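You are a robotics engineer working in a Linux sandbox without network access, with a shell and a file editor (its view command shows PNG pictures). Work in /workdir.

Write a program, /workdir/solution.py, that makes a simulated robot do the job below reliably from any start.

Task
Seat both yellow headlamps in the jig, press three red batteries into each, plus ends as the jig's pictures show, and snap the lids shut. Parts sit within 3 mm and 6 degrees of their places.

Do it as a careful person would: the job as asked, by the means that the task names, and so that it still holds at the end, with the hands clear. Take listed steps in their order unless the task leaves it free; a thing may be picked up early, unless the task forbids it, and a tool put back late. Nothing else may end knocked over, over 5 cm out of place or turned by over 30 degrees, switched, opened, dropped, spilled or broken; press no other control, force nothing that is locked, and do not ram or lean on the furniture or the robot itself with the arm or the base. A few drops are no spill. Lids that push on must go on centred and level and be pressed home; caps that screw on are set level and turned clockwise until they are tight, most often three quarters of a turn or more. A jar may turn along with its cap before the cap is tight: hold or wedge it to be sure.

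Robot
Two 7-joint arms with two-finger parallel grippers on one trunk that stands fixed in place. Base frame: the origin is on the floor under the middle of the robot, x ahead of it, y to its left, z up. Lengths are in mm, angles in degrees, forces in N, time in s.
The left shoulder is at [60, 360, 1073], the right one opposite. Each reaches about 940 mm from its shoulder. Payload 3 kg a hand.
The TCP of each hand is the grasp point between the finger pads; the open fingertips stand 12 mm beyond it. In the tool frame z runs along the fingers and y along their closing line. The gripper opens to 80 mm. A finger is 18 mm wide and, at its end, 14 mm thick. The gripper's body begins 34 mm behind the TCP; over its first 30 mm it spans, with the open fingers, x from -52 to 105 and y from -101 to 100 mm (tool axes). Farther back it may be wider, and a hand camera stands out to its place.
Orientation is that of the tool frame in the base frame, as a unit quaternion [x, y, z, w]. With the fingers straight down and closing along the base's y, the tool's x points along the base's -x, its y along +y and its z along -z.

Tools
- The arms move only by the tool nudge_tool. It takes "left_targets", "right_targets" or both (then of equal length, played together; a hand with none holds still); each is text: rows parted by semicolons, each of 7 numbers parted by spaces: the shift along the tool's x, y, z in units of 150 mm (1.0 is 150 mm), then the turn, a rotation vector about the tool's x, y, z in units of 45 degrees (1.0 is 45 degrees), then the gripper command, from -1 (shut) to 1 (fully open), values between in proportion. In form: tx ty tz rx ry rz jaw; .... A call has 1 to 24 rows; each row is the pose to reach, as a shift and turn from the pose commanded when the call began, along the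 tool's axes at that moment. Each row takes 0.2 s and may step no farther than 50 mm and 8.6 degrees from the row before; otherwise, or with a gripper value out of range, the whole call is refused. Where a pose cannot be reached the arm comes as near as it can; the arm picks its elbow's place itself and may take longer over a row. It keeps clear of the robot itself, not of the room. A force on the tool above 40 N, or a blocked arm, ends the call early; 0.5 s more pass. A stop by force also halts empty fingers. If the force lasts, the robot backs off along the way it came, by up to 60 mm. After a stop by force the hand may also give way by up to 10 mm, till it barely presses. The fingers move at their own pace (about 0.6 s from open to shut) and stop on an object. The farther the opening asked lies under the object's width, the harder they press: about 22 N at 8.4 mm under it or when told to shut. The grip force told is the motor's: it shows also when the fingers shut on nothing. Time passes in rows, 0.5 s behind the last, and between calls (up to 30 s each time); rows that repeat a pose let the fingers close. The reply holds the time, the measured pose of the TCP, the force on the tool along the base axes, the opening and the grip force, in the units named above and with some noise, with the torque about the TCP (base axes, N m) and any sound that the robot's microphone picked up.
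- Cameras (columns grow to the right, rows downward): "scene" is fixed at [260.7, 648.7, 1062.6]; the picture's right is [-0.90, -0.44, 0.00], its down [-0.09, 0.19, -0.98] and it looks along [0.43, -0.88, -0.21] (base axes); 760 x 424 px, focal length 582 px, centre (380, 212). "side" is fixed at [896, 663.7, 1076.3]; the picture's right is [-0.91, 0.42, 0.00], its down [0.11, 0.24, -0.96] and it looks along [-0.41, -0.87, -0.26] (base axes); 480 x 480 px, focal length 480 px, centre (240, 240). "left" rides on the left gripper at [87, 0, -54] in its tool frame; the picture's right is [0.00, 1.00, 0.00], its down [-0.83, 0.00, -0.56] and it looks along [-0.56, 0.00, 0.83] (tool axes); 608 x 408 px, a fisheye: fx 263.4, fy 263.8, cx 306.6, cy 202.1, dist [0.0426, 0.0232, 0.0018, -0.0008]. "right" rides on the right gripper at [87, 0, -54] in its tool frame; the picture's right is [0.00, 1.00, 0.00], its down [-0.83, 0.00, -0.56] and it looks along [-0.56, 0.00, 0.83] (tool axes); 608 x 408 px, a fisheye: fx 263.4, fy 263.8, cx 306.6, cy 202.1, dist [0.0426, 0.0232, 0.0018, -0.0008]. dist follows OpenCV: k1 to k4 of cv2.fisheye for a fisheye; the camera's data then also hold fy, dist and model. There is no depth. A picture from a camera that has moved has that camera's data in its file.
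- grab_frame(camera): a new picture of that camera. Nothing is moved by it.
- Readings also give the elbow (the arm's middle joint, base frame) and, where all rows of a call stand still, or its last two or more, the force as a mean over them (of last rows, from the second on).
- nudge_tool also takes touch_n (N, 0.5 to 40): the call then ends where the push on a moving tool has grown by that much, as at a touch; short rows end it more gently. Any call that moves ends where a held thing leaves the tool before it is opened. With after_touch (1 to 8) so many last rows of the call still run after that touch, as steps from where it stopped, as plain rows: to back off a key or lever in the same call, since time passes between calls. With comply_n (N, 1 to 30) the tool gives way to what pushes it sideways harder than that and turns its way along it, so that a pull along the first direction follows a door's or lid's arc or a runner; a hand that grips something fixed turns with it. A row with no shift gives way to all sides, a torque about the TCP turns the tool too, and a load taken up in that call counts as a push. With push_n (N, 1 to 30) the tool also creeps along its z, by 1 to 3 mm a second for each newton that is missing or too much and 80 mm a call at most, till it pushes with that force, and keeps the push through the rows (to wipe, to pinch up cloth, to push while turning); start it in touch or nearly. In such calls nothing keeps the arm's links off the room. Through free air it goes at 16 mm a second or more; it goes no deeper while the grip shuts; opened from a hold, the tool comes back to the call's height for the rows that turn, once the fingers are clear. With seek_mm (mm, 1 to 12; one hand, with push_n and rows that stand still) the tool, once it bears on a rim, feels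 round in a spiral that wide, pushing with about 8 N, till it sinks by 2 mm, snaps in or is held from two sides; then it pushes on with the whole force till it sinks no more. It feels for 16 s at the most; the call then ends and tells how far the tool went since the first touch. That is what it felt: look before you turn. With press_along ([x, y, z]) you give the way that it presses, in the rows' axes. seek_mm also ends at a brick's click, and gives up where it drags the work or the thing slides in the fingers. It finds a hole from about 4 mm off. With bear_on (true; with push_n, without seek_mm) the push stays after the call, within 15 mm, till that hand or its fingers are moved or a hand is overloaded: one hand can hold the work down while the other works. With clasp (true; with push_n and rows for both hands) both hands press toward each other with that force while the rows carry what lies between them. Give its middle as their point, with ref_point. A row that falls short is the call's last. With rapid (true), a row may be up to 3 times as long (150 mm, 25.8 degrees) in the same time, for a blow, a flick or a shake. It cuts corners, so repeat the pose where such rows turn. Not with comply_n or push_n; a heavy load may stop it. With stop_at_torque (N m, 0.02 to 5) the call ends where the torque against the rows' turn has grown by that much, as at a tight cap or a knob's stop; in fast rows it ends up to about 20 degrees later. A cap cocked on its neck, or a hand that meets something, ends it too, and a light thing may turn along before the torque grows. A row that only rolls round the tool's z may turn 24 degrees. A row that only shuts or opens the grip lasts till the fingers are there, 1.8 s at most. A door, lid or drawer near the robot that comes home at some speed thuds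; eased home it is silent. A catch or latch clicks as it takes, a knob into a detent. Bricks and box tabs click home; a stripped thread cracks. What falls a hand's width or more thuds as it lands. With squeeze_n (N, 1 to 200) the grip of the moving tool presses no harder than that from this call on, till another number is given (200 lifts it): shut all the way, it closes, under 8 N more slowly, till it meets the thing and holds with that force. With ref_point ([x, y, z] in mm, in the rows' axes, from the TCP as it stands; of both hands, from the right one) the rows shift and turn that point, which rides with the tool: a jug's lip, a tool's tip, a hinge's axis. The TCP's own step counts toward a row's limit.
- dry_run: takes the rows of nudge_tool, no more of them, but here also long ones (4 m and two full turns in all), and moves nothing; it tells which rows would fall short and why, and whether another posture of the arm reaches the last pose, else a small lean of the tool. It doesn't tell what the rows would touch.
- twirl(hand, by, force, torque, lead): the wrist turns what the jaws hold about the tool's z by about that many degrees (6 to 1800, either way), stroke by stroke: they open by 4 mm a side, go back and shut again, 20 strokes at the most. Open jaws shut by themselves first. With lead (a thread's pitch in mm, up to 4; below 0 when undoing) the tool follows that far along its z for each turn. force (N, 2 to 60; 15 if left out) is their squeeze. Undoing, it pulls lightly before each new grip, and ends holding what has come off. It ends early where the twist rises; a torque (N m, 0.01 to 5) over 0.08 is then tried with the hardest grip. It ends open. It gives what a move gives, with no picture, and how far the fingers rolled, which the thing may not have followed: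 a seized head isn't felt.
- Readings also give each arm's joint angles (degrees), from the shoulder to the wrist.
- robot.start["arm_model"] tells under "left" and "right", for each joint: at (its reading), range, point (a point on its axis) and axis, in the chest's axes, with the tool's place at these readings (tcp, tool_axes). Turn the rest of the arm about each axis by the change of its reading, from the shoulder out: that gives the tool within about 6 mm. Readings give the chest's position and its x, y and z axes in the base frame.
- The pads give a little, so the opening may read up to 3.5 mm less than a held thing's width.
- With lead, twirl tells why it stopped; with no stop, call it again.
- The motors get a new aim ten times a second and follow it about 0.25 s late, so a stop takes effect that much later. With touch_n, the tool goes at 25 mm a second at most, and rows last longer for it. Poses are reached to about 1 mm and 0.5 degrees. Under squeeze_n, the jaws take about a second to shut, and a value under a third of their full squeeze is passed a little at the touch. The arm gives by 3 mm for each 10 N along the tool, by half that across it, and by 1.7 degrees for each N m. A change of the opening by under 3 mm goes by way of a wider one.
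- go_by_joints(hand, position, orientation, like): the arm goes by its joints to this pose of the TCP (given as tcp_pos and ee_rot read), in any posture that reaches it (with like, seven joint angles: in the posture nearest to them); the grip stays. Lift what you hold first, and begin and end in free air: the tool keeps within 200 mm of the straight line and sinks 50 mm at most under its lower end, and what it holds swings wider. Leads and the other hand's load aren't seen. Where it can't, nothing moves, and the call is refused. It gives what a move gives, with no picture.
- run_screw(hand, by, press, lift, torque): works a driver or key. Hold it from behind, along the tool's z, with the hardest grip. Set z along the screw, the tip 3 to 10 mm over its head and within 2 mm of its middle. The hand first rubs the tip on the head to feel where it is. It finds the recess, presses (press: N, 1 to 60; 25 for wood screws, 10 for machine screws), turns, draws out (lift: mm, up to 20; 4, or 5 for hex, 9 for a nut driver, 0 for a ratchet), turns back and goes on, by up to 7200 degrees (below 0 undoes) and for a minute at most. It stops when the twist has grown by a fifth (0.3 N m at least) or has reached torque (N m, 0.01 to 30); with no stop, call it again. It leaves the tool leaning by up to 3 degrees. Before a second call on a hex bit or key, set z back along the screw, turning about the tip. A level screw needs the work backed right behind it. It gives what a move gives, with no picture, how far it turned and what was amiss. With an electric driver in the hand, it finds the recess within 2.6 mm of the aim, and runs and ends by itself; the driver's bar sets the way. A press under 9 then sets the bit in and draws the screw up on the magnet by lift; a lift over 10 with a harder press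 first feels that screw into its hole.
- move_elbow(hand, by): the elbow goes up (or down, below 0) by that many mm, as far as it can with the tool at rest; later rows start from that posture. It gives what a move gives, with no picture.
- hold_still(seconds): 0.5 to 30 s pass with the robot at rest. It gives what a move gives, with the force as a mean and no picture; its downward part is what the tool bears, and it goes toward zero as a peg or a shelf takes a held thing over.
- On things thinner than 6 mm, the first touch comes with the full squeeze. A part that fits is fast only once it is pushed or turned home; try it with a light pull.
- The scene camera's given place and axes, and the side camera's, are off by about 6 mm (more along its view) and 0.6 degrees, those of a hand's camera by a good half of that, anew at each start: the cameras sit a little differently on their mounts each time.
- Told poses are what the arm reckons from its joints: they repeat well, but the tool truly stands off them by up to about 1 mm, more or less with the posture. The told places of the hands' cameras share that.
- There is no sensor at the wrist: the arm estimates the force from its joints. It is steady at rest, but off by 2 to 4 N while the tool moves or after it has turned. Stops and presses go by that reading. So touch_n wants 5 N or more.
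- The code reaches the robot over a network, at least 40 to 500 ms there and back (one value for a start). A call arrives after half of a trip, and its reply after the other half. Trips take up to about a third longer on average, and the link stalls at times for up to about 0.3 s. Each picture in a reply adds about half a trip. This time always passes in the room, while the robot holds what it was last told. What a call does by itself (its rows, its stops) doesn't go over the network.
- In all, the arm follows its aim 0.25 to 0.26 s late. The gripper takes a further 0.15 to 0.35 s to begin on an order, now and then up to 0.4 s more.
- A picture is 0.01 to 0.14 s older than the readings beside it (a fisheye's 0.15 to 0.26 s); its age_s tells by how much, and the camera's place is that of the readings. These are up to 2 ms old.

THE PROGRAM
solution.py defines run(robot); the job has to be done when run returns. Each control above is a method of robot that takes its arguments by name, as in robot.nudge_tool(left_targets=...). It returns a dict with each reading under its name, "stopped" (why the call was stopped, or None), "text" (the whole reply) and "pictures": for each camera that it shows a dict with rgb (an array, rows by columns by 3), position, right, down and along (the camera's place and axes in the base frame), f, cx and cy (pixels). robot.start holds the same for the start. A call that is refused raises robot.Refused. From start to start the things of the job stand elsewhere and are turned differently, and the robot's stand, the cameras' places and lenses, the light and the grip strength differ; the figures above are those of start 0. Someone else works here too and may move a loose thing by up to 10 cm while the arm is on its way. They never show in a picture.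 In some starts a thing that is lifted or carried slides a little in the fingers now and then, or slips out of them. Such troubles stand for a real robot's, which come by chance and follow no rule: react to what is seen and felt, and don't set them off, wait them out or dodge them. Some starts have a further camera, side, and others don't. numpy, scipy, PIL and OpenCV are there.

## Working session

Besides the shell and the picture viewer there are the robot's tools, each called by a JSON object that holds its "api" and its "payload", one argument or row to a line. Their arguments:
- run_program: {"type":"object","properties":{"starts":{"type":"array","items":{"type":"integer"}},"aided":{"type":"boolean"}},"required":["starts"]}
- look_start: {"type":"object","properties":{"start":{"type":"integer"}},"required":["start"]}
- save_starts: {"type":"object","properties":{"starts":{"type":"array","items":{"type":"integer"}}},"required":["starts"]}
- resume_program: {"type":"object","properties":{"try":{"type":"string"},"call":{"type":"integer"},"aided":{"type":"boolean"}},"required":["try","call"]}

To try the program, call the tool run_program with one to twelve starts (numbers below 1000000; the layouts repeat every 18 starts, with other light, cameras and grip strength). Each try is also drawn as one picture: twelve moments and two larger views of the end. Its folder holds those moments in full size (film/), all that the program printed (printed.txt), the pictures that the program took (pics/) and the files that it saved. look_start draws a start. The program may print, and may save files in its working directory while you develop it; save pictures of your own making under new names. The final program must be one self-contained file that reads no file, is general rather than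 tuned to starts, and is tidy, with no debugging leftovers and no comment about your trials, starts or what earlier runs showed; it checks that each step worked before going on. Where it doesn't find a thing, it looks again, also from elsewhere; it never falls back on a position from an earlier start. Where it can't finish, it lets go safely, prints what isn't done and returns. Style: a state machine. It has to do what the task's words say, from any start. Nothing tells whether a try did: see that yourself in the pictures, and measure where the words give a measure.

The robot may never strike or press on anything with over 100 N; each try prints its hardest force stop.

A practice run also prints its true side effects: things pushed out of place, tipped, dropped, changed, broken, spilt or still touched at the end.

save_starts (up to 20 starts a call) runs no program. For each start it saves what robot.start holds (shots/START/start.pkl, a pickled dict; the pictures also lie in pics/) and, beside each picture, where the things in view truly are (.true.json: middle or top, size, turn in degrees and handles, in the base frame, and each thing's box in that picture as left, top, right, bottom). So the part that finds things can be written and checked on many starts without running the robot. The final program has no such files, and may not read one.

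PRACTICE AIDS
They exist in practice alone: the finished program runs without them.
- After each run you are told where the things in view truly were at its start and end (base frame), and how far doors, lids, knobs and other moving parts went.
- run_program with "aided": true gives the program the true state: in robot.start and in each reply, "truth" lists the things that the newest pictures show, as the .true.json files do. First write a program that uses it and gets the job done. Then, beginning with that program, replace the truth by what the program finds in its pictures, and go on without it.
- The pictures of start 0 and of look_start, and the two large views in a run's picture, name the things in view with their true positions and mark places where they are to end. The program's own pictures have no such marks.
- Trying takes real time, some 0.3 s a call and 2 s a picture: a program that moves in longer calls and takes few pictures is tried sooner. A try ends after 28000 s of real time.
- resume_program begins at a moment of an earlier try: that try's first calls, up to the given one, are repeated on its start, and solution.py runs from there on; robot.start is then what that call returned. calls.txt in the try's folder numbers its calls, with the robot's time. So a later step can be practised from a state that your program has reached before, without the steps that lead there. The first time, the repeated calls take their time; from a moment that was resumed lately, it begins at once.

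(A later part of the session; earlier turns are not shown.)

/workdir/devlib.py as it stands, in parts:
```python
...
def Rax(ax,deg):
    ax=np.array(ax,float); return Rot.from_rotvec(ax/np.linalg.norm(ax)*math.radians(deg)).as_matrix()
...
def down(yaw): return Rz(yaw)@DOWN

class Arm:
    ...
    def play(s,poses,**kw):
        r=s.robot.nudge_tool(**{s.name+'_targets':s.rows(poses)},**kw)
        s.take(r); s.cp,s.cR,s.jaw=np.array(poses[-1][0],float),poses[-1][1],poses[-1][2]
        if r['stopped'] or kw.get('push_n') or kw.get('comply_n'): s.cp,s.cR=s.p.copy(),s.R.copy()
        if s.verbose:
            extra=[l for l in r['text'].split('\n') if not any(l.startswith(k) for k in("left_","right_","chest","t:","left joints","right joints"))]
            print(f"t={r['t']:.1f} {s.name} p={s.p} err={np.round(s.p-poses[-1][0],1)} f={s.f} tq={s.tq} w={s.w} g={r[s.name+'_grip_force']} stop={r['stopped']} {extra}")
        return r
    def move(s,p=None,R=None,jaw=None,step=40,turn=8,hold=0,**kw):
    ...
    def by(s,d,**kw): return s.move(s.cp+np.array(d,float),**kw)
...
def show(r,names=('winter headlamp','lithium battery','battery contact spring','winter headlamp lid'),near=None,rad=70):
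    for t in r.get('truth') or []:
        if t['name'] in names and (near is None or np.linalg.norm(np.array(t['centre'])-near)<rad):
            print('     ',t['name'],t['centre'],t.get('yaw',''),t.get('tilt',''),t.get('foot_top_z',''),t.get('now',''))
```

View /workdir/tmp/m.png

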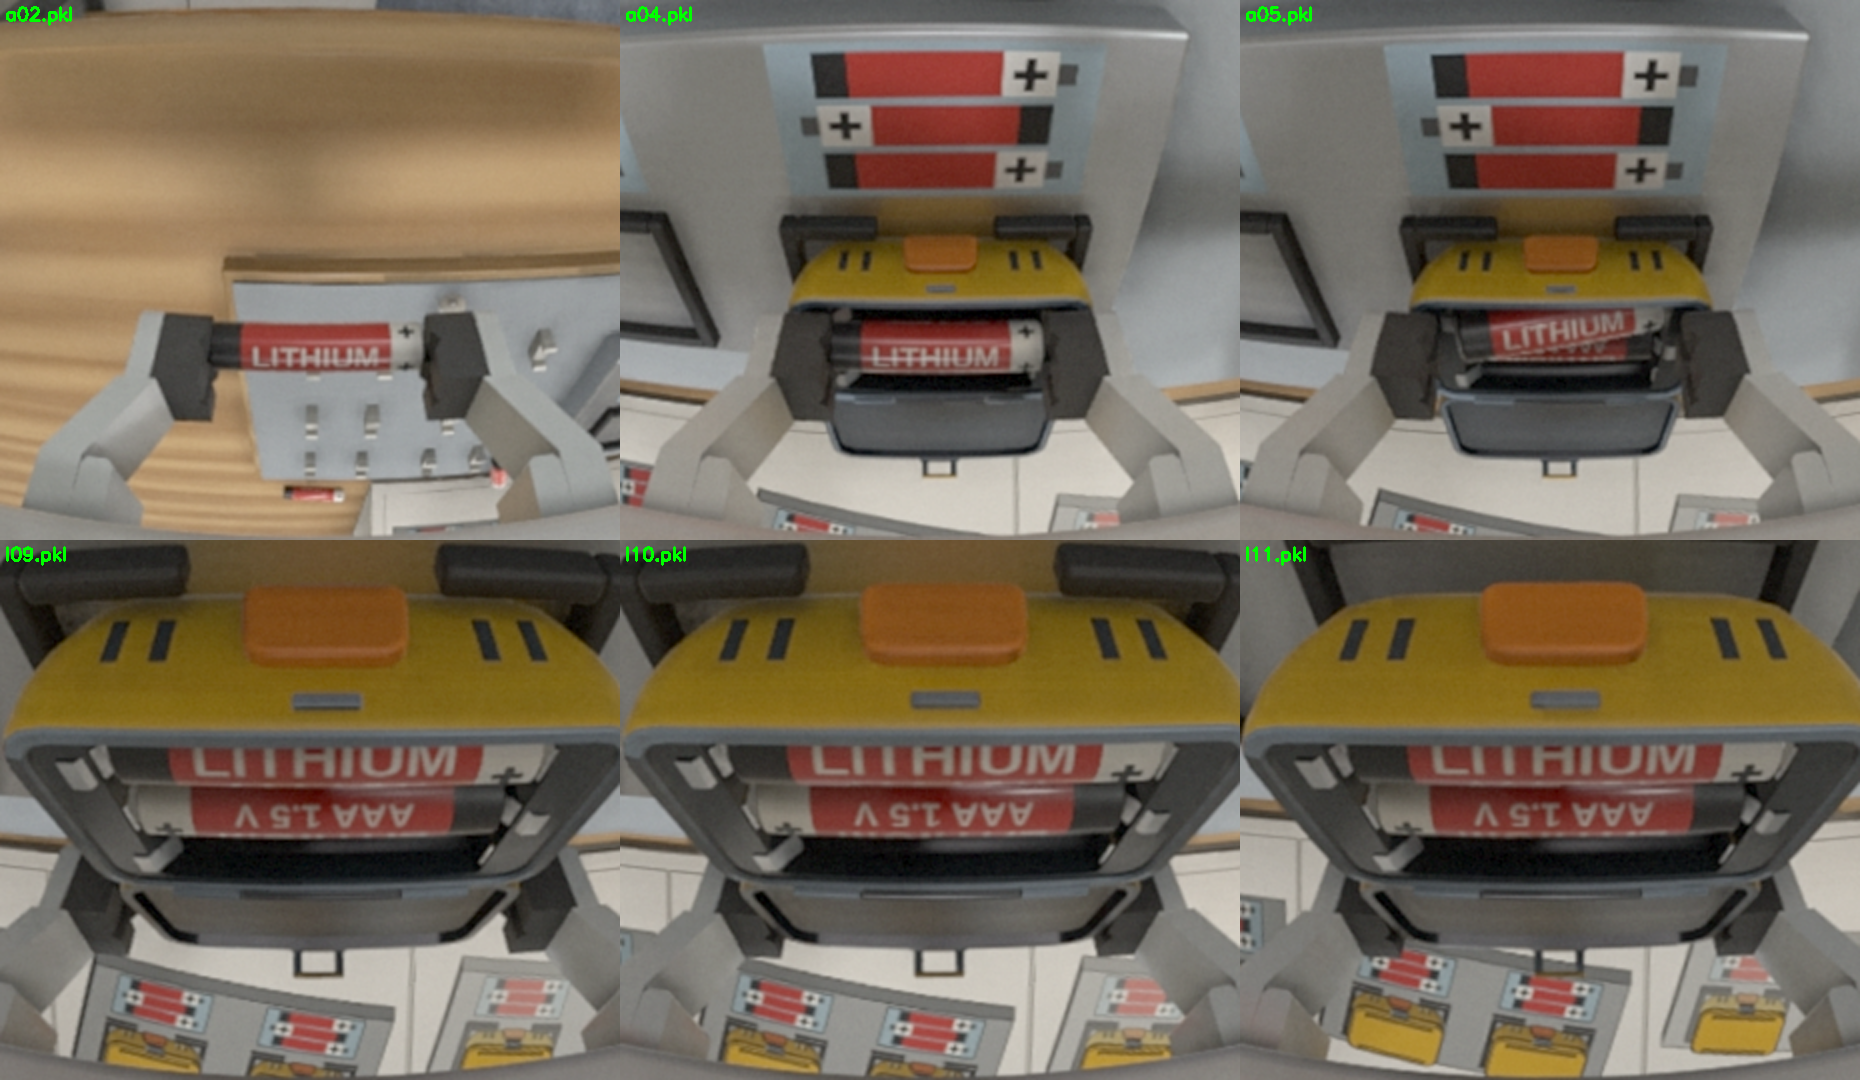

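```bash
cd /workdir; grep -n "105\.\|107\." runs/006_start0/calls.txt; cat > solution.py <<'EOF'
import sys,os
sys.path.insert(0,'/workdir')
from devlib import *
def run(robot):
    L=Arm(robot,'left'); R=Arm(robot,'right'); R.jaw=80
    R.cp=np.array([723.7,-30,830]); R.cR=down(0)
    k=0; N=np.array([735,-30,780])
    def snap(a,tag,cam=None,rad=60):
        nonlocal k; k+=1; r=a.snap(f'{tag}{k:02d}',cam); print('  snap',k); show(r,near=N,rad=rad,names=['winter headlamp lid','winter headlamp']); return r
    H=np.array([756,-28.6,788]); T=lambda lean:Rax([0,1,0],-lean)@down(180)
    def at(a): 
        a=np.radians(a); u=np.array([-np.cos(a),0,np.sin(a)]); n=np.array([np.sin(a),0,np.cos(a)]); return H+28*u+3*n
    R.move([700,-30,860],down(90)); R.move([700,-30,860],down(180)); R.move([700,-30,860],T(20))
    R.move(at(180)+[0,0,30],T(20),hold=1); snap(R,'l'); R.move(at(180),step=8,hold=2); snap(R,'l')
    a=180
    while a>30:
        R.move(jaw=0,hold=3,squeeze_n=12)
        r=R.play([(at(a-d),T(20+d),0) for d in (2,6,11,16,21,26,31,35,38,38)]); a-=38; snap(R,'l')
        R.move(jaw=80,hold=2)
        if a>30: R.move(at(a),T(20),hold=2); snap(R,'l')
    snap(R,'l','scene');snap(R,'l','side')
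    R.by([0,0,30],step=10,hold=1); R.move([726,-28.7,840],T(0),jaw=0,hold=5,squeeze_n=200); snap(R,'l',rad=60)
    for z in (820,815,812,810,808,806,804,802,800,798):
        r=R.move([726,-28.7,z],step=1,hold=2); show(r,names=['winter headlamp lid','winter headlamp'],near=N)
    R.move([726,-28.7,830],step=8,hold=2); snap(R,'l',rad=60)
    R.move([690,-28.7,830],jaw=80,step=20,hold=2); snap(R,'l',rad=60); snap(R,'l','scene',rad=60)
    R.move([700,-30,860],down(90)); R.move([720,-30,810],down(0),hold=2); snap(R,'l')
EOF
```

```text
69:69 105.6 s nudge_tool
70:70 105.8 s grab_frame
71:71 107.3 s nudge_tool
```

{"api": "resume_program", "payload": {
  "try": "006_start0",
  "call": 69,
  "aided": true
}}

```text
start 0: the program ran to its end; ended at 193 s after 53 calls; force stops 0; side effects: none; picture: runs/007_start0/film.png
truly, at the start (base frame, mm): winter headlamp middle [568.0, 119.0, 750.0], turned 82.0 degrees; lithium battery middle [723.0, -392.0, 745.0], turned -98.0 degrees; lithium battery middle [568.0, -316.0, 745.0], turned 91.0 degrees; lithium battery middle [814.0, -192.0, 756.0], turned 16.0 degrees; winter headlamp middle [783.0, 120.0, 761.0], turned -159.0 degrees; lithium battery middle [581.0, -92.0, 745.0], turned 155.0 degrees; lithium battery middle [871.0, -311.0, 745.0], turned 83.0 degrees; lithium battery middle [650.0, -260.0, 756.0], turned -170.0 degrees; winter headlamp lid middle [608.0, 113.0, 757.0], turned to 180.0 degrees (shut 0.0, open 180.0); winter headlamp lid middle [768.0, 158.0, 768.0], turned to 180.0 degrees (shut 0.0, open 180.0); battery contact spring middle [576.0, 95.0, 757.0], slid to -0.0 (shut 0.0, open 3.0); headlamp button middle [546.0, 122.0, 749.0], slid to -0.0 (shut 0.0, open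 2.0); lamp jig middle [718.0, -80.0, 762.0], turned -90.0 degrees; lamp kit board middle [725.0, -100.0, 751.0], turned -90.0 degrees
truly, at the end (base frame, mm): winter headlamp middle [736.0, -28.0, 777.0], turned 90.0 degrees; lithium battery middle [723.0, -392.0, 745.0], turned -98.0 degrees; lithium battery middle [724.0, -28.0, 782.0], turned 90.0 degrees; lithium battery middle [814.0, -192.0, 756.0], turned 16.0 degrees; winter headlamp middle [783.0, 120.0, 761.0], turned -159.0 degrees; lithium battery middle [736.0, -29.0, 782.0], turned -90.0 degrees; lithium battery middle [871.0, -311.0, 745.0], turned 83.0 degrees; lithium battery middle [650.0, -260.0, 756.0], turned -170.0 degrees; winter headlamp lid middle [736.0, -28.0, 792.0], turned to -0.0 degrees (shut 0.0, open 180.0); headlamp button middle [715.0, -28.0, 776.0], slid to -0.0 (shut 0.0, open 2.0); lamp jig middle [718.0, -80.0, 762.0], turned -90.0 degrees; lamp kit board middle [725.0, -100.0, 751.0], turned -90.0 degrees; headlamp button middle [791.0, 100.0, 760.0], slid to -0.0 (shut 0.0, open 2.0); battery contact spring middle [809.0, 117.0, 768.0], slid to -0.0 (shut 0.0, open 3.0); battery contact spring middle [801.0, 140.0, 768.0], slid to -0.0 (shut 0.0, open 3.0); winter headlamp lid middle [768.0, 159.0, 768.0], turned to 180.0 degrees (shut 0.0, open 180.0)
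truly, parts that move: winter headlamp lid turns from 0 (shut) to 180 (open) degrees: 180 at the start, 180 to 180 on the way, 180 at the end; winter headlamp lid turns from 0 (shut) to 180 (open) degrees: 180 at the start, 180 to 180 on the way, 180 at the end; battery contact spring slides from 0 (shut) to 3 (open) mm: -0 at the start, -0 to 1.5 on the way, -0 at the end; headlamp button slides from 0 (shut) to 2 (open) mm: -0 at the start, -0 to -0 on the way, -0 at the end; winter headlamp lid turns from 0 (shut) to 180 (open) degrees: 180 at the start, -0 to 180 on the way, -0 at the end; winter headlamp lid turns from 0 (shut) to 180 (open) degrees: 180 at the start, -0 to 180 on the way, -0 at the end; winter headlamp lid turns from 0 (shut) to 180 (open) degrees: -0 at the start, -0 to -0 on the way, -0 at the end; winter headlamp lid turns from 0 (shut) to 180 (open) degrees: -0 at the start, -0 to -0 on the way, -0 at the end
 p=[726.  -28.4 808.5] err=[0.  0.3 0.5] f=[-0.1  1.5  2.2] tq=[-0.69  0.43  0.13] w=0.0 g=17.5 stop=None ['heard: click']
      winter headlamp [736.0, -29.0, 777.0] 90.0 0 [767.0, 788.0] 
      winter headlamp lid [735.0, -29.0, 792.0]    -0.0
t=175.3 right p=[726.1 -28.3 808.4] err=[0.1 0.4 2.4] f=[-1.   1.1  5.3] tq=[-0.74  0.46  0.13] w=0.0 g=18.0 stop=None []
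      winter headlamp [736.0, -29.0, 777.0] 90.0 0 [767.0, 788.0] 
      winter headlamp lid [735.0, -29.0, 792.0]    -0.0
t=176.8 right p=[726.2 -28.1 808.3] err=[0.2 0.6 4.3] f=[-2.4  0.1  8.6] tq=[-0.75  0.52  0.12] w=0.0 g=17.3 stop=None []
      winter headlamp [736.0, -29.0, 777.0] 90.0 0 [767.0, 788.0] 
      winter headlamp lid [735.0, -29.0, 792.0]    -0.0
t=178.4 right p=[726.3 -28.  808.2] err=[0.3 0.7 6.2] f=[-3.9 -0.7 12.2] tq=[-0.79  0.57  0.11] w=0.0 g=17.1 stop=None []
      winter headlamp [736.0, -29.0, 777.0] 90.0 0 [767.0, 788.0] 
      winter headlamp lid [736.0, -28.0, 792.0]    -0.0
t=179.9 right p=[726.4 -27.9 808.1] err=[0.4 0.8 8.1] f=[-5.6 -1.6 15.8] tq=[-0.81  0.62  0.1 ] w=0.0 g=17.4 stop=None []
      winter headlamp [736.0, -28.0, 777.0] 90.0 0 [767.0, 788.0] 
      winter headlamp lid [736.0, -28.0, 792.0]    -0.0
t=181.5 right p=[726.4 -28.1 807.9] err=[0.4 0.6 9.9] f=[-7.3 -2.7 19. ] tq=[-0.82  0.67  0.08] w=0.0 g=17.3 stop=None []
      winter headlamp [736.0, -28.0, 777.0] 90.0 0 [767.0, 788.0] 
      winter headlamp lid [736.0, -28.0, 792.0]    -0.0
t=183.4 right p=[726.  -28.3 829.7] err=[ 0.   0.4 -0.3] f=[ 1.4  0.7 -0.9] tq=[-0.78  0.62 -0.09] w=0.0 g=17.5 stop=None []
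  snap 13
      winter headlamp [736.0, -28.0, 777.0] 90.0 0 [767.0, 788.0] 
      winter headlamp lid [736.0, -28.0, 792.0]    -0.0
t=185.4 right p=[690.4 -28.5 829.7] err=[ 0.4  0.2 -0.3] f=[ 1.8  0.6 -0.7] tq=[-0.58  0.7  -0.04] w=79.6 g=0.1 stop=None []
  snap 14
      winter headlamp [736.0, -28.0, 777.0] 90.0 0 [767.0, 788.0] 
      winter headlamp lid [736.0, -28.0, 792.0]    -0.0
  snap 15
      winter headlamp [736.0, -28.0, 777.0] 90.0 0 [767.0, 788.0] 
      winter headlamp lid [736.0, -28.0, 792.0]    -0.0
t=189.2 right p=[700.  -30.2 859.4] err=[ 0.  -0.2 -0.6] f=[ 0.8  1.2 -0.2] tq=[-0.5   0.37 -0.01] w=79.6 g=0.1 stop=None []
t=192.8 right p=[720.3 -29.5 809.5] err=[ 0.3  0.5 -0.5] f=[ 1.9 -0.3  0.8] tq=[0.04 0.18 0.02] w=79.6 g=0.1 stop=None []
  snap 16
      winter headlamp [736.0, -28.0, 777.0] 90.0 0 [767.0, 788.0] 
      winter headlamp lid [736.0, -28.0, 792.0]    -0.0
```

```bash
cd /workdir; grep -E "^t=|lithium|snap|headlamp" runs/007_start0/printed.txt | sed 's/tq=\[[^]]*\]//' | cut -c1-200 | head -120 ; python3 mont.py runs/007_start0/l*.pkl -c 4 -s .8 -g .7
```

```text
t=108.7 right p=[700.  -29.4 859.7] err=[ 0.   0.6 -0.3] f=[-1.3  0.   1.1]  w=79.6 g=0.0 stop=None []
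t=111.9 right p=[700.3 -29.9 860.1] err=[0.3 0.1 0.1] f=[ 1.   0.9 -0.5]  w=79.6 g=0.1 stop=None []
t=113.2 right p=[700.3 -29.9 860.3] err=[0.3 0.1 0.3] f=[-0.4  1.9 -0.5]  w=79.6 g=0.1 stop=None []
t=114.8 right p=[783.8 -28.3 814.7] err=[-0.2  0.3 -0.3] f=[ 0.2  0.4 -1.4]  w=79.6 g=0.0 stop=None []
  snap 1
      winter headlamp [736.0, -29.0, 777.0] 90.0 0 [767.0, 788.0] 
      winter headlamp lid [777.0, -29.0, 784.0]    180.0
t=117.2 right p=[783.9 -28.5 785.2] err=[-0.1  0.1  0.2] f=[-0.1  1.3 -1. ]  w=79.6 g=0.0 stop=None []
  snap 2
      winter headlamp [736.0, -29.0, 777.0] 90.0 0 [767.0, 788.0] 
      winter headlamp lid [777.0, -29.0, 784.0]    180.0
t=120.1 right p=[783.9 -28.5 785.3] err=[-0.1  0.1  0.3] f=[-0.3  1.5 -1. ]  w=65.4 g=10.7 stop=None []
t=122.9 right p=[778.8 -28.  804.1] err=[-1.1  0.6  1.2] f=[-2.   0.   1.7]  w=65.4 g=10.6 stop=None []
  snap 3
      winter headlamp [735.0, -29.0, 778.0] 90.0 2 [767.0, 789.0] 
      winter headlamp lid [774.0, -28.0, 799.0]    144.6
t=125.4 right p=[778.4 -27.9 804.3] err=[-1.5  0.7  1.4] f=[ 0.3  0.9 -2.9]  w=80.0 g=0.0 stop=None []
t=127.5 right p=[779.8 -28.3 802.6] err=[-0.1  0.3 -0.3] f=[ 0.2  1.3 -1. ]  w=80.0 g=0.1 stop=None []
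  snap 4
      winter headlamp [736.0, -29.0, 777.0] 90.0 0 [767.0, 788.0] 
      winter headlamp lid [775.0, -29.0, 797.0]    144.2
t=130.4 right p=[779.9 -28.3 802.7] err=[-0.   0.3 -0.2] f=[ 0.1  1.5 -1.2]  w=65.4 g=10.4 stop=None []
t=133.2 right p=[765.6 -28.  814.3] err=[-0.1  0.6 -0.1] f=[ 0.9  0.5 -0.4]  w=65.4 g=10.3 stop=None []
  snap 5
      winter headlamp [736.0, -29.0, 778.0] 90.0 0 [767.0, 788.0] 
      winter headlamp lid [765.0, -28.0, 807.0]    106.3
t=135.3 right p=[765.6 -28.1 814.2] err=[-0.1  0.5 -0.2] f=[ 0.9  0.4 -0.6]  w=80.0 g=0.0 stop=None []
t=137.5 right p=[765.5 -28.9 813.7] err=[-0.2 -0.3 -0.7] f=[-0.7  1.4 -1. ]  w=80.0 g=0.0 stop=None []
  snap 6
      winter headlamp [736.0, -29.0, 777.0] 90.0 0 [767.0, 788.0] 
      winter headlamp lid [765.0, -29.0, 807.0]    106.3
t=140.2 right p=[765.5 -28.7 813.9] err=[-0.2 -0.1 -0.5] f=[-0.6  1.6 -0.6]  w=65.5 g=11.2 stop=None []
t=142.9 right p=[747.2 -28.2 815.4] err=[-0.2  0.4  0.6] f=[-1.   0.7  0.2]  w=65.5 g=10.9 stop=None []
  snap 7
      winter headlamp [736.0, -29.0, 778.0] 90.0 1 [767.0, 789.0] 
      winter headlamp lid [752.0, -28.0, 810.0]    69.9
t=145.0 right p=[747.5 -28.4 814.6] err=[ 0.1  0.2 -0.2] f=[-1.7  1.6  0.8]  w=79.4 g=0.1 stop=None []
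t=147.2 right p=[747.4 -28.5 814.7] err=[ 0.   0.1 -0.1] f=[ 2.2  1.4 -0.4]  w=79.4 g=0.1 stop=None []
  snap 8
      winter headlamp [736.0, -29.0, 777.0] 90.0 0 [767.0, 788.0] 
      winter headlamp lid [752.0, -29.0, 809.0]    68.0
t=149.8 right p=[747.4 -28.5 814.7] err=[ 0.   0.1 -0.1] f=[2.1 1.5 0. ]  w=65.5 g=10.9 stop=None []
t=152.6 right p=[732.5 -28.5 803.8] err=[-0.2  0.1  0. ] f=[ 0.2  0.5 -0.6]  w=65.5 g=11.0 stop=None []
  snap 9
      winter headlamp [736.0, -29.0, 778.0] 90.0 0 [767.0, 788.0] 
      winter headlamp lid [740.0, -29.0, 802.0]    30.0
t=154.8 right p=[732.5 -28.5 803.7] err=[-0.2  0.1 -0.1] f=[ 1.2  0.4 -0.4]  w=79.4 g=0.1 stop=None []
  snap 10
      winter headlamp [736.0, -29.0, 777.0] 90.0 0 [767.0, 788.0] 
      winter headlamp lid [740.0, -29.0, 802.0]    29.7
  snap 11
      winter headlamp [736.0, -29.0, 777.0] 90.0 0 [767.0, 788.0] 
      winter headlamp lid [740.0, -29.0, 802.0]    29.7
t=157.2 right p=[732.9 -29.  834. ] err=[ 0.2 -0.4  0.2] f=[-0.2  0.6 -0.7]  w=79.4 g=0.1 stop=None []
t=160.6 right p=[726.1 -28.1 840.2] err=[0.1 0.6 0.2] f=[-0.4  1.7 -0.4]  w=0.0 g=17.2 stop=None []
  snap 12
      winter headlamp [736.0, -29.0, 777.0] 90.0 0 [767.0, 788.0] 
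      winter headlamp lid [740.0, -29.0, 802.0]    29.7
t=165.7 right p=[725.8 -28.4 820.1] err=[-0.2  0.3  0.1] f=[0.3 0.7 0.1]  w=0.0 g=17.4 stop=None []
t=166.8 right p=[725.8 -28.4 820.2] err=[-0.2  0.3  0.2] f=[ 0.1  0.9 -0.1]  w=0.0 g=17.1 stop=None []
      winter headlamp [736.0, -29.0, 777.0] 90.0 0 [767.0, 788.0] 
      winter headlamp lid [738.0, -29.0, 798.0]    18.3
t=168.9 right p=[726.1 -28.5 815. ] err=[0.1 0.2 0. ] f=[-0.1  1.3  0.2]  w=0.0 g=17.0 stop=None []
      winter headlamp [736.0, -29.0, 777.0] 90.0 0 [767.0, 788.0] 
      winter headlamp lid [736.0, -29.0, 795.0]    10.3
t=170.7 right p=[726.2 -28.6 812.4] err=[0.2 0.1 0.4] f=[-0.3  0.9  1.1]  w=0.0 g=17.5 stop=None []
      winter headlamp [736.0, -29.0, 777.0] 90.0 0 [767.0, 788.0] 
      winter headlamp lid [736.0, -29.0, 794.0]    6.2
t=172.2 right p=[726.2 -28.5 811.5] err=[0.2 0.2 1.5] f=[-1.   0.7  3.2]  w=0.0 g=17.4 stop=None []
      winter headlamp [736.0, -29.0, 777.0] 90.0 0 [767.0, 788.0] 
      winter headlamp lid [736.0, -29.0, 793.0]    4.8
t=173.8 right p=[726.  -28.4 808.5] err=[0.  0.3 0.5] f=[-0.1  1.5  2.2]  w=0.0 g=17.5 stop=None ['heard: click']
      winter headlamp [736.0, -29.0, 777.0] 90.0 0 [767.0, 788.0] 
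      winter headlamp lid [735.0, -29.0, 792.0]    -0.0
t=175.3 right p=[726.1 -28.3 808.4] err=[0.1 0.4 2.4] f=[-1.   1.1  5.3]  w=0.0 g=18.0 stop=None []
      winter headlamp [736.0, -29.0, 777.0] 90.0 0 [767.0, 788.0] 
      winter headlamp lid [735.0, -29.0, 792.0]    -0.0
t=176.8 right p=[726.2 -28.1 808.3] err=[0.2 0.6 4.3] f=[-2.4  0.1  8.6]  w=0.0 g=17.3 stop=None []
      winter headlamp [736.0, -29.0, 777.0] 90.0 0 [767.0, 788.0] 
      winter headlamp lid [735.0, -29.0, 792.0]    -0.0
t=178.4 right p=[726.3 -28.  808.2] err=[0.3 0.7 6.2] f=[-3.9 -0.7 12.2]  w=0.0 g=17.1 stop=None []
      winter headlamp [736.0, -29.0, 777.0] 90.0 0 [767.0, 788.0] 
      winter headlamp lid [736.0, -28.0, 792.0]    -0.0
t=179.9 right p=[726.4 -27.9 808.1] err=[0.4 0.8 8.1] f=[-5.6 -1.6 15.8]  w=0.0 g=17.4 stop=None []
      winter headlamp [736.0, -28.0, 777.0] 90.0 0 [767.0, 788.0] 
      winter headlamp lid [736.0, -28.0, 792.0]    -0.0
t=181.5 right p=[726.4 -28.1 807.9] err=[0.4 0.6 9.9] f=[-7.3 -2.7 19. ]  w=0.0 g=17.3 stop=None []
      winter headlamp [736.0, -28.0, 777.0] 90.0 0 [767.0, 788.0] 
      winter headlamp lid [736.0, -28.0, 792.0]    -0.0
t=183.4 right p=[726.  -28.3 829.7] err=[ 0.   0.4 -0.3] f=[ 1.4  0.7 -0.9]  w=0.0 g=17.5 stop=None []
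  snap 13
      winter headlamp [736.0, -28.0, 777.0] 90.0 0 [767.0, 788.0] 
      winter headlamp lid [736.0, -28.0, 792.0]    -0.0
t=185.4 right p=[690.4 -28.5 829.7] err=[ 0.4  0.2 -0.3] f=[ 1.8  0.6 -0.7]  w=79.6 g=0.1 stop=None []
  snap 14
      winter headlamp [736.0, -28.0, 777.0] 90.0 0 [767.0, 788.0] 
      winter headlamp lid [736.0, -28.0, 792.0]    -0.0
  snap 15
      winter headlamp [736.0, -28.0, 777.0] 90.0 0 [767.0, 788.0] 
      winter headlamp lid [736.0, -28.0, 792.0]    -0.0
t=189.2 right p=[700.  -30.2 859.4] err=[ 0.  -0.2 -0.6] f=[ 0.8  1.2 -0.2]  w=79.6 g=0.1 stop=None []
t=192.8 right p=[720.3 -29.5 809.5] err=[ 0.3  0.5 -0.5] f=[ 1.9 -0.3  0.8]  w=79.6 g=0.1 stop=None []
  snap 16
      winter headlamp [736.0, -28.0, 777.0] 90.0 0 [767.0, 788.0] 
      winter headlamp lid [736.0, -28.0, 792.0]    -0.0
```

View /workdir/tmp/m.png

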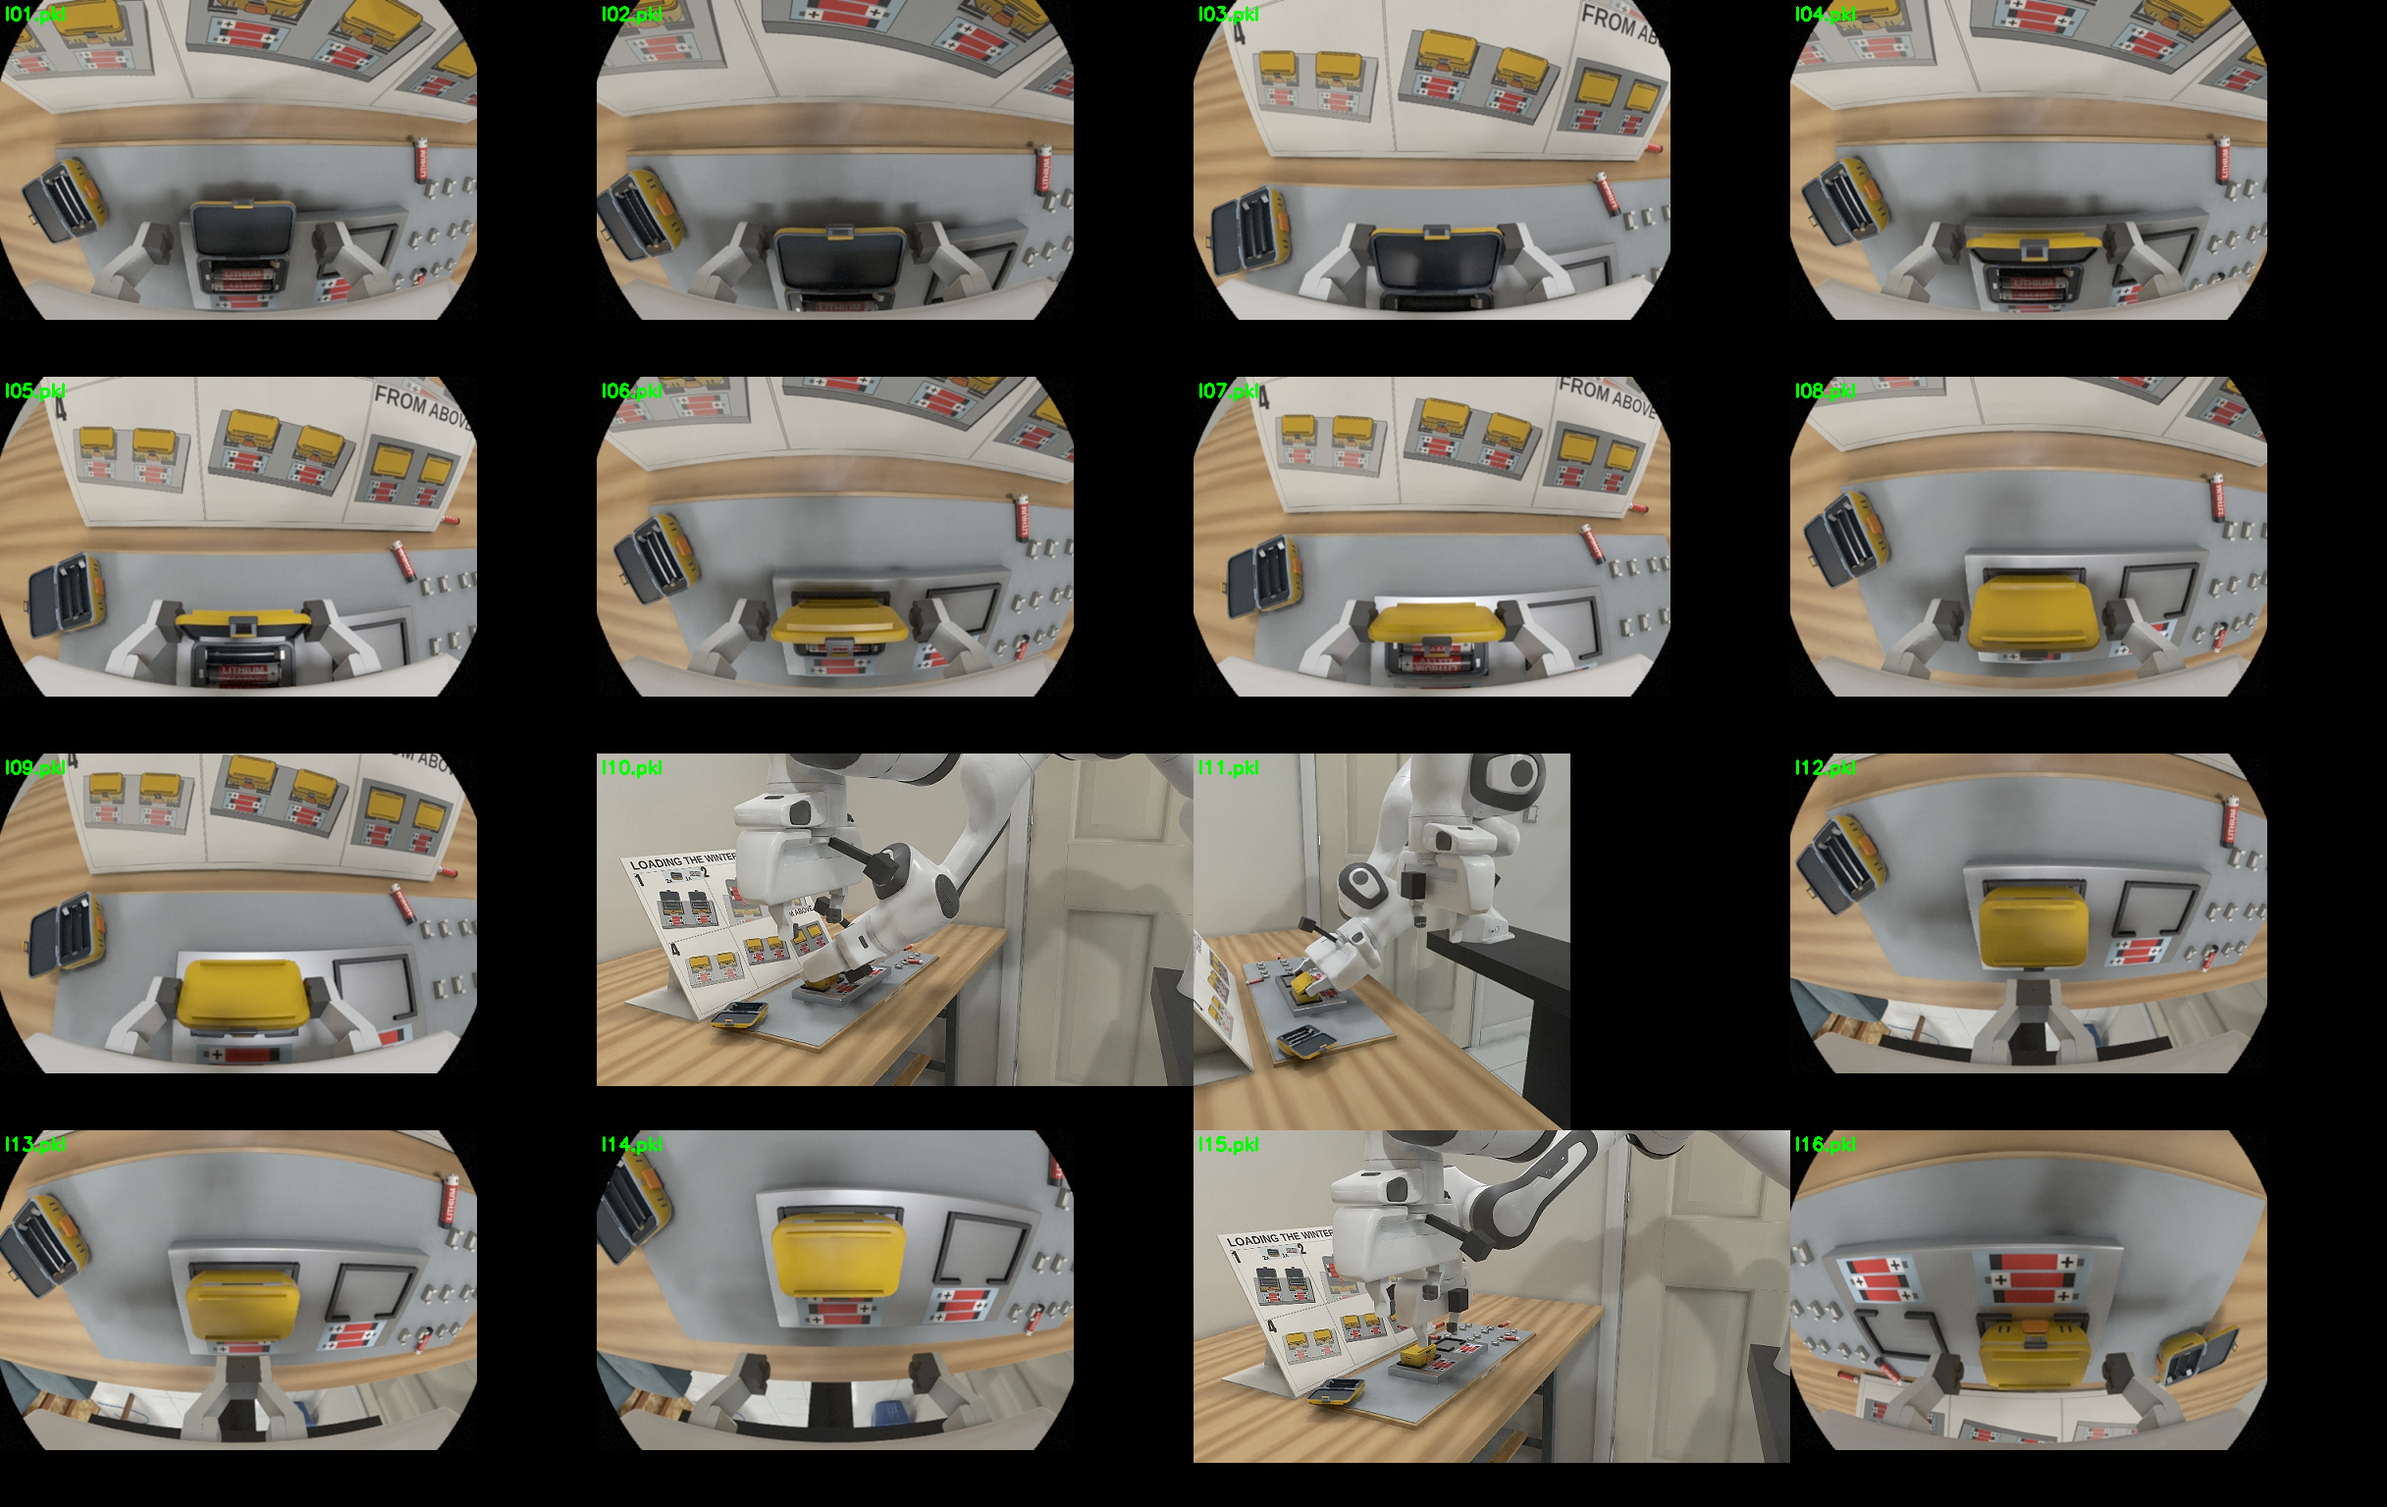

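```bash
cd /workdir; grep -m1 "stopped in row" runs/004_start0/printed.txt | cut -c120-700; cat > solution.py <<'EOF'
import sys,os,time
sys.path.insert(0,'/workdir')
from devlib import *
def run(robot):
    L=Arm(robot,'left'); R=Arm(robot,'right')
    k=0
    def snap(tag):
        nonlocal k; k+=1; r=robot.grab_frame(camera='right'); d=dict(r['pictures']['right']); d['tcp']=R.p; d['R']=R.R; d['lp']=L.p; d['lR']=L.R; d['w']=R.w; d['lw']=L.w; pickle.dump(d,open(f'{tag}{k:02d}.pkl','wb'))
    t0=time.time()
    # right camera looks horizontally toward +y
    Rr=down(90)@Rax([0,1,0],56)
    if (Rr@np.array([-.562,0,.827]))[1]<.9: Rr=down(90)@Rax([0,1,0],-56)
    L.move([520,130,900],down(0))
    R.move([520,-250,1000],down(90)); R.move([520,-150,1020],Rr,hold=2)
    for yaw in (0,45,90,0,-45,-90,-135,-180):
        L.move([520,130,900],down(yaw),hold=2); snap('h')
    print(time.time()-t0)
    L.move([520,130,1000],down(-90),hold=2,jaw=20); snap('h')
    L.move([520,60,1010],down(-90),hold=2,jaw=20); snap('h')
    L.move([520,130,1000],down(0),hold=2,jaw=20); snap('h')
    t0=time.time()
    for i in range(5): robot.grab_frame(camera='left')
    print('5 pics',time.time()-t0); t0=time.time()
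    for i in range(5): robot.hold_still(seconds=4)
    print('20 s',time.time()-t0)
EOF
```

```text
d in row 12 (left hand): the force on the tool changed by as much as was asked; the commanded pose now lies on the row's line, as far along as the tool got ["stopped in row 12 (left hand): the force on the tool changed by as much as was asked; the commanded pose now lies on the row's line, as far along as the tool got"]
```

{"api": "run_program", "payload": {
  "starts": [0],
  "aided": true
}}

```text
start 0: the program ran to its end; ended at 65 s after 35 calls; force stops 0; side effects: none; picture: runs/008_start0/film.png
truly, at the start (base frame, mm): winter headlamp middle [568.0, 119.0, 750.0], turned 82.0 degrees; lithium battery middle [723.0, -392.0, 745.0], turned -98.0 degrees; lithium battery middle [568.0, -316.0, 745.0], turned 91.0 degrees; lithium battery middle [814.0, -192.0, 756.0], turned 16.0 degrees; winter headlamp middle [783.0, 120.0, 761.0], turned -159.0 degrees; lithium battery middle [581.0, -92.0, 745.0], turned 155.0 degrees; lithium battery middle [871.0, -311.0, 745.0], turned 83.0 degrees; lithium battery middle [650.0, -260.0, 756.0], turned -170.0 degrees; winter headlamp lid middle [608.0, 113.0, 757.0], turned to 180.0 degrees (shut 0.0, open 180.0); winter headlamp lid middle [768.0, 158.0, 768.0], turned to 180.0 degrees (shut 0.0, open 180.0); battery contact spring middle [576.0, 95.0, 757.0], slid to -0.0 (shut 0.0, open 3.0); headlamp button middle [546.0, 122.0, 749.0], slid to -0.0 (shut 0.0, open 2.0); lamp jig middle [718.0, -80.0, 762.0], turned -90.0 degrees; lamp kit board middle [725.0, -100.0, 751.0], turned -90.0 degrees
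truly, at the end (base frame, mm): winter headlamp middle [568.0, 119.0, 750.0], turned 82.0 degrees; lithium battery middle [723.0, -392.0, 745.0], turned -98.0 degrees; lithium battery middle [568.0, -316.0, 745.0], turned 91.0 degrees; lithium battery middle [814.0, -192.0, 756.0], turned 16.0 degrees; winter headlamp middle [783.0, 120.0, 761.0], turned -159.0 degrees; lithium battery middle [581.0, -92.0, 745.0], turned 155.0 degrees; lithium battery middle [871.0, -311.0, 745.0], turned 83.0 degrees; lithium battery middle [650.0, -260.0, 756.0], turned -170.0 degrees; battery contact spring middle [576.0, 95.0, 757.0], slid to -0.0 (shut 0.0, open 3.0); headlamp button middle [546.0, 122.0, 749.0], slid to -0.0 (shut 0.0, open 2.0); winter headlamp lid middle [608.0, 113.0, 757.0], turned to 180.0 degrees (shut 0.0, open 180.0); lamp jig middle [718.0, -80.0, 762.0], turned -90.0 degrees; winter headlamp lid middle [768.0, 158.0, 768.0], turned to 180.0 degrees (shut 0.0, open 180.0); lamp kit board middle [725.0, -100.0, 751.0], turned -90.0 degrees; headlamp button middle [791.0, 100.0, 760.0], slid to -0.0 (shut 0.0, open 2.0)
truly, parts that move: winter headlamp lid turns from 0 (shut) to 180 (open) degrees: 180 at the start, 180 to 180 on the way, 180 at the end; winter headlamp lid turns from 0 (shut) to 180 (open) degrees: 180 at the start, 180 to 180 on the way, 180 at the end; battery contact spring slides from 0 (shut) to 3 (open) mm: -0 at the start, -0 to -0 on the way, -0 at the end; headlamp button slides from 0 (shut) to 2 (open) mm: -0 at the start, -0 to -0 on the way, -0 at the end
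t=1.9 left p=[520.2 129.9 899.9] err=[ 0.2 -0.1 -0.1] f=[1.1 0.  0.5] tq=[-0.04  0.06  0.15] w=80.0 g=0.1 stop=None []
t=5.0 right p=[ 519.8 -249.3 1000.1] err=[-0.2  0.7  0.1] f=[0.5 0.4 1.1] tq=[-0.51  0.17  0.11] w=80.0 g=0.0 stop=None []
t=7.6 right p=[ 519.9 -149.6 1020.1] err=[-0.1  0.4  0.1] f=[ 1.2 -0.3  0.1] tq=[-0.4   0.02  0.1 ] w=80.0 g=0.0 stop=None []
t=8.9 left p=[520.3 130.1 900.2] err=[0.3 0.1 0.2] f=[ 1.6 -0.4 -0.7] tq=[ 0.18 -0.13  0.15] w=80.0 g=0.0 stop=None []
t=11.7 left p=[520.2 129.5 900.1] err=[ 0.2 -0.5  0.1] f=[ 0.7  0.1 -0.6] tq=[ 0.11 -0.08  0.28] w=80.0 g=0.0 stop=None []
t=14.4 left p=[520.3 129.7 900. ] err=[ 0.3 -0.3  0. ] f=[ 2.1  0.5 -0.1] tq=[-0.06  0.04  0.21] w=80.0 g=0.0 stop=None []
t=18.3 left p=[520.3 129.4 900.2] err=[ 0.3 -0.6  0.2] f=[ 0.7 -1.1 -0.6] tq=[ 0.25 -0.13  0.13] w=80.0 g=0.0 stop=None []
t=21.0 left p=[520.  129.9 900.5] err=[ 0.  -0.1  0.5] f=[-0.6  0.1  0.7] tq=[ 0.02 -0.17  0.07] w=80.0 g=0.1 stop=None []
t=23.9 left p=[520.2 129.6 900.2] err=[ 0.2 -0.4  0.2] f=[ 0.2 -1.4  0.7] tq=[ 0.39 -0.01  0.08] w=80.0 g=0.1 stop=None []
t=26.6 left p=[520.1 129.3 900.1] err=[ 0.1 -0.7  0.1] f=[-1.4 -2.5  0.3] tq=[ 0.76 -0.09 -0.08] w=80.0 g=0.0 stop=None []
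t=29.3 left p=[520.5 129.3 900.4] err=[ 0.5 -0.7  0.4] f=[-1.2 -2.5 -0.1] tq=[ 0.77 -0.14  0.05] w=80.0 g=0.0 stop=None []
42.936946630477905
t=33.2 left p=[ 520.1  129.8 1000. ] err=[ 0.1 -0.2  0. ] f=[-1.7 -1.5 -0.4] tq=[ 0.44  0.01 -0.15] w=19.8 g=0.1 stop=None []
t=35.1 left p=[ 520.3   59.9 1010. ] err=[ 0.3 -0.1  0. ] f=[-0.9 -2.3  0.9] tq=[ 0.67 -0.04  0.28] w=19.8 g=0.0 stop=None []
t=38.9 left p=[ 520.3  129.7 1000.1] err=[ 0.3 -0.3  0.1] f=[ 0.4 -0.4  0.4] tq=[ 0.09 -0.28  0.21] w=19.8 g=0.1 stop=None []
5 pics 8.449150800704956
20 s 20.576809406280518
```

```bash
cd /workdir; grep -v "^t=" runs/008_start0/printed.txt; grep "^t=" runs/008_start0/printed.txt | cut -c1-200 | head -5; python3 mont.py runs/008_start0/h*.pkl -c 4 -s .8 -g .7
```

```text
42.936946630477905
5 pics 8.449150800704956
20 s 20.576809406280518
t=1.9 left p=[520.2 129.9 899.9] err=[ 0.2 -0.1 -0.1] f=[1.1 0.  0.5] tq=[-0.04  0.06  0.15] w=80.0 g=0.1 stop=None []
t=5.0 right p=[ 519.8 -249.3 1000.1] err=[-0.2  0.7  0.1] f=[0.5 0.4 1.1] tq=[-0.51  0.17  0.11] w=80.0 g=0.0 stop=None []
t=7.6 right p=[ 519.9 -149.6 1020.1] err=[-0.1  0.4  0.1] f=[ 1.2 -0.3  0.1] tq=[-0.4   0.02  0.1 ] w=80.0 g=0.0 stop=None []
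t=8.9 left p=[520.3 130.1 900.2] err=[0.3 0.1 0.2] f=[ 1.6 -0.4 -0.7] tq=[ 0.18 -0.13  0.15] w=80.0 g=0.0 stop=None []
t=11.7 left p=[520.2 129.5 900.1] err=[ 0.2 -0.5  0.1] f=[ 0.7  0.1 -0.6] tq=[ 0.11 -0.08  0.28] w=80.0 g=0.0 stop=None []
```

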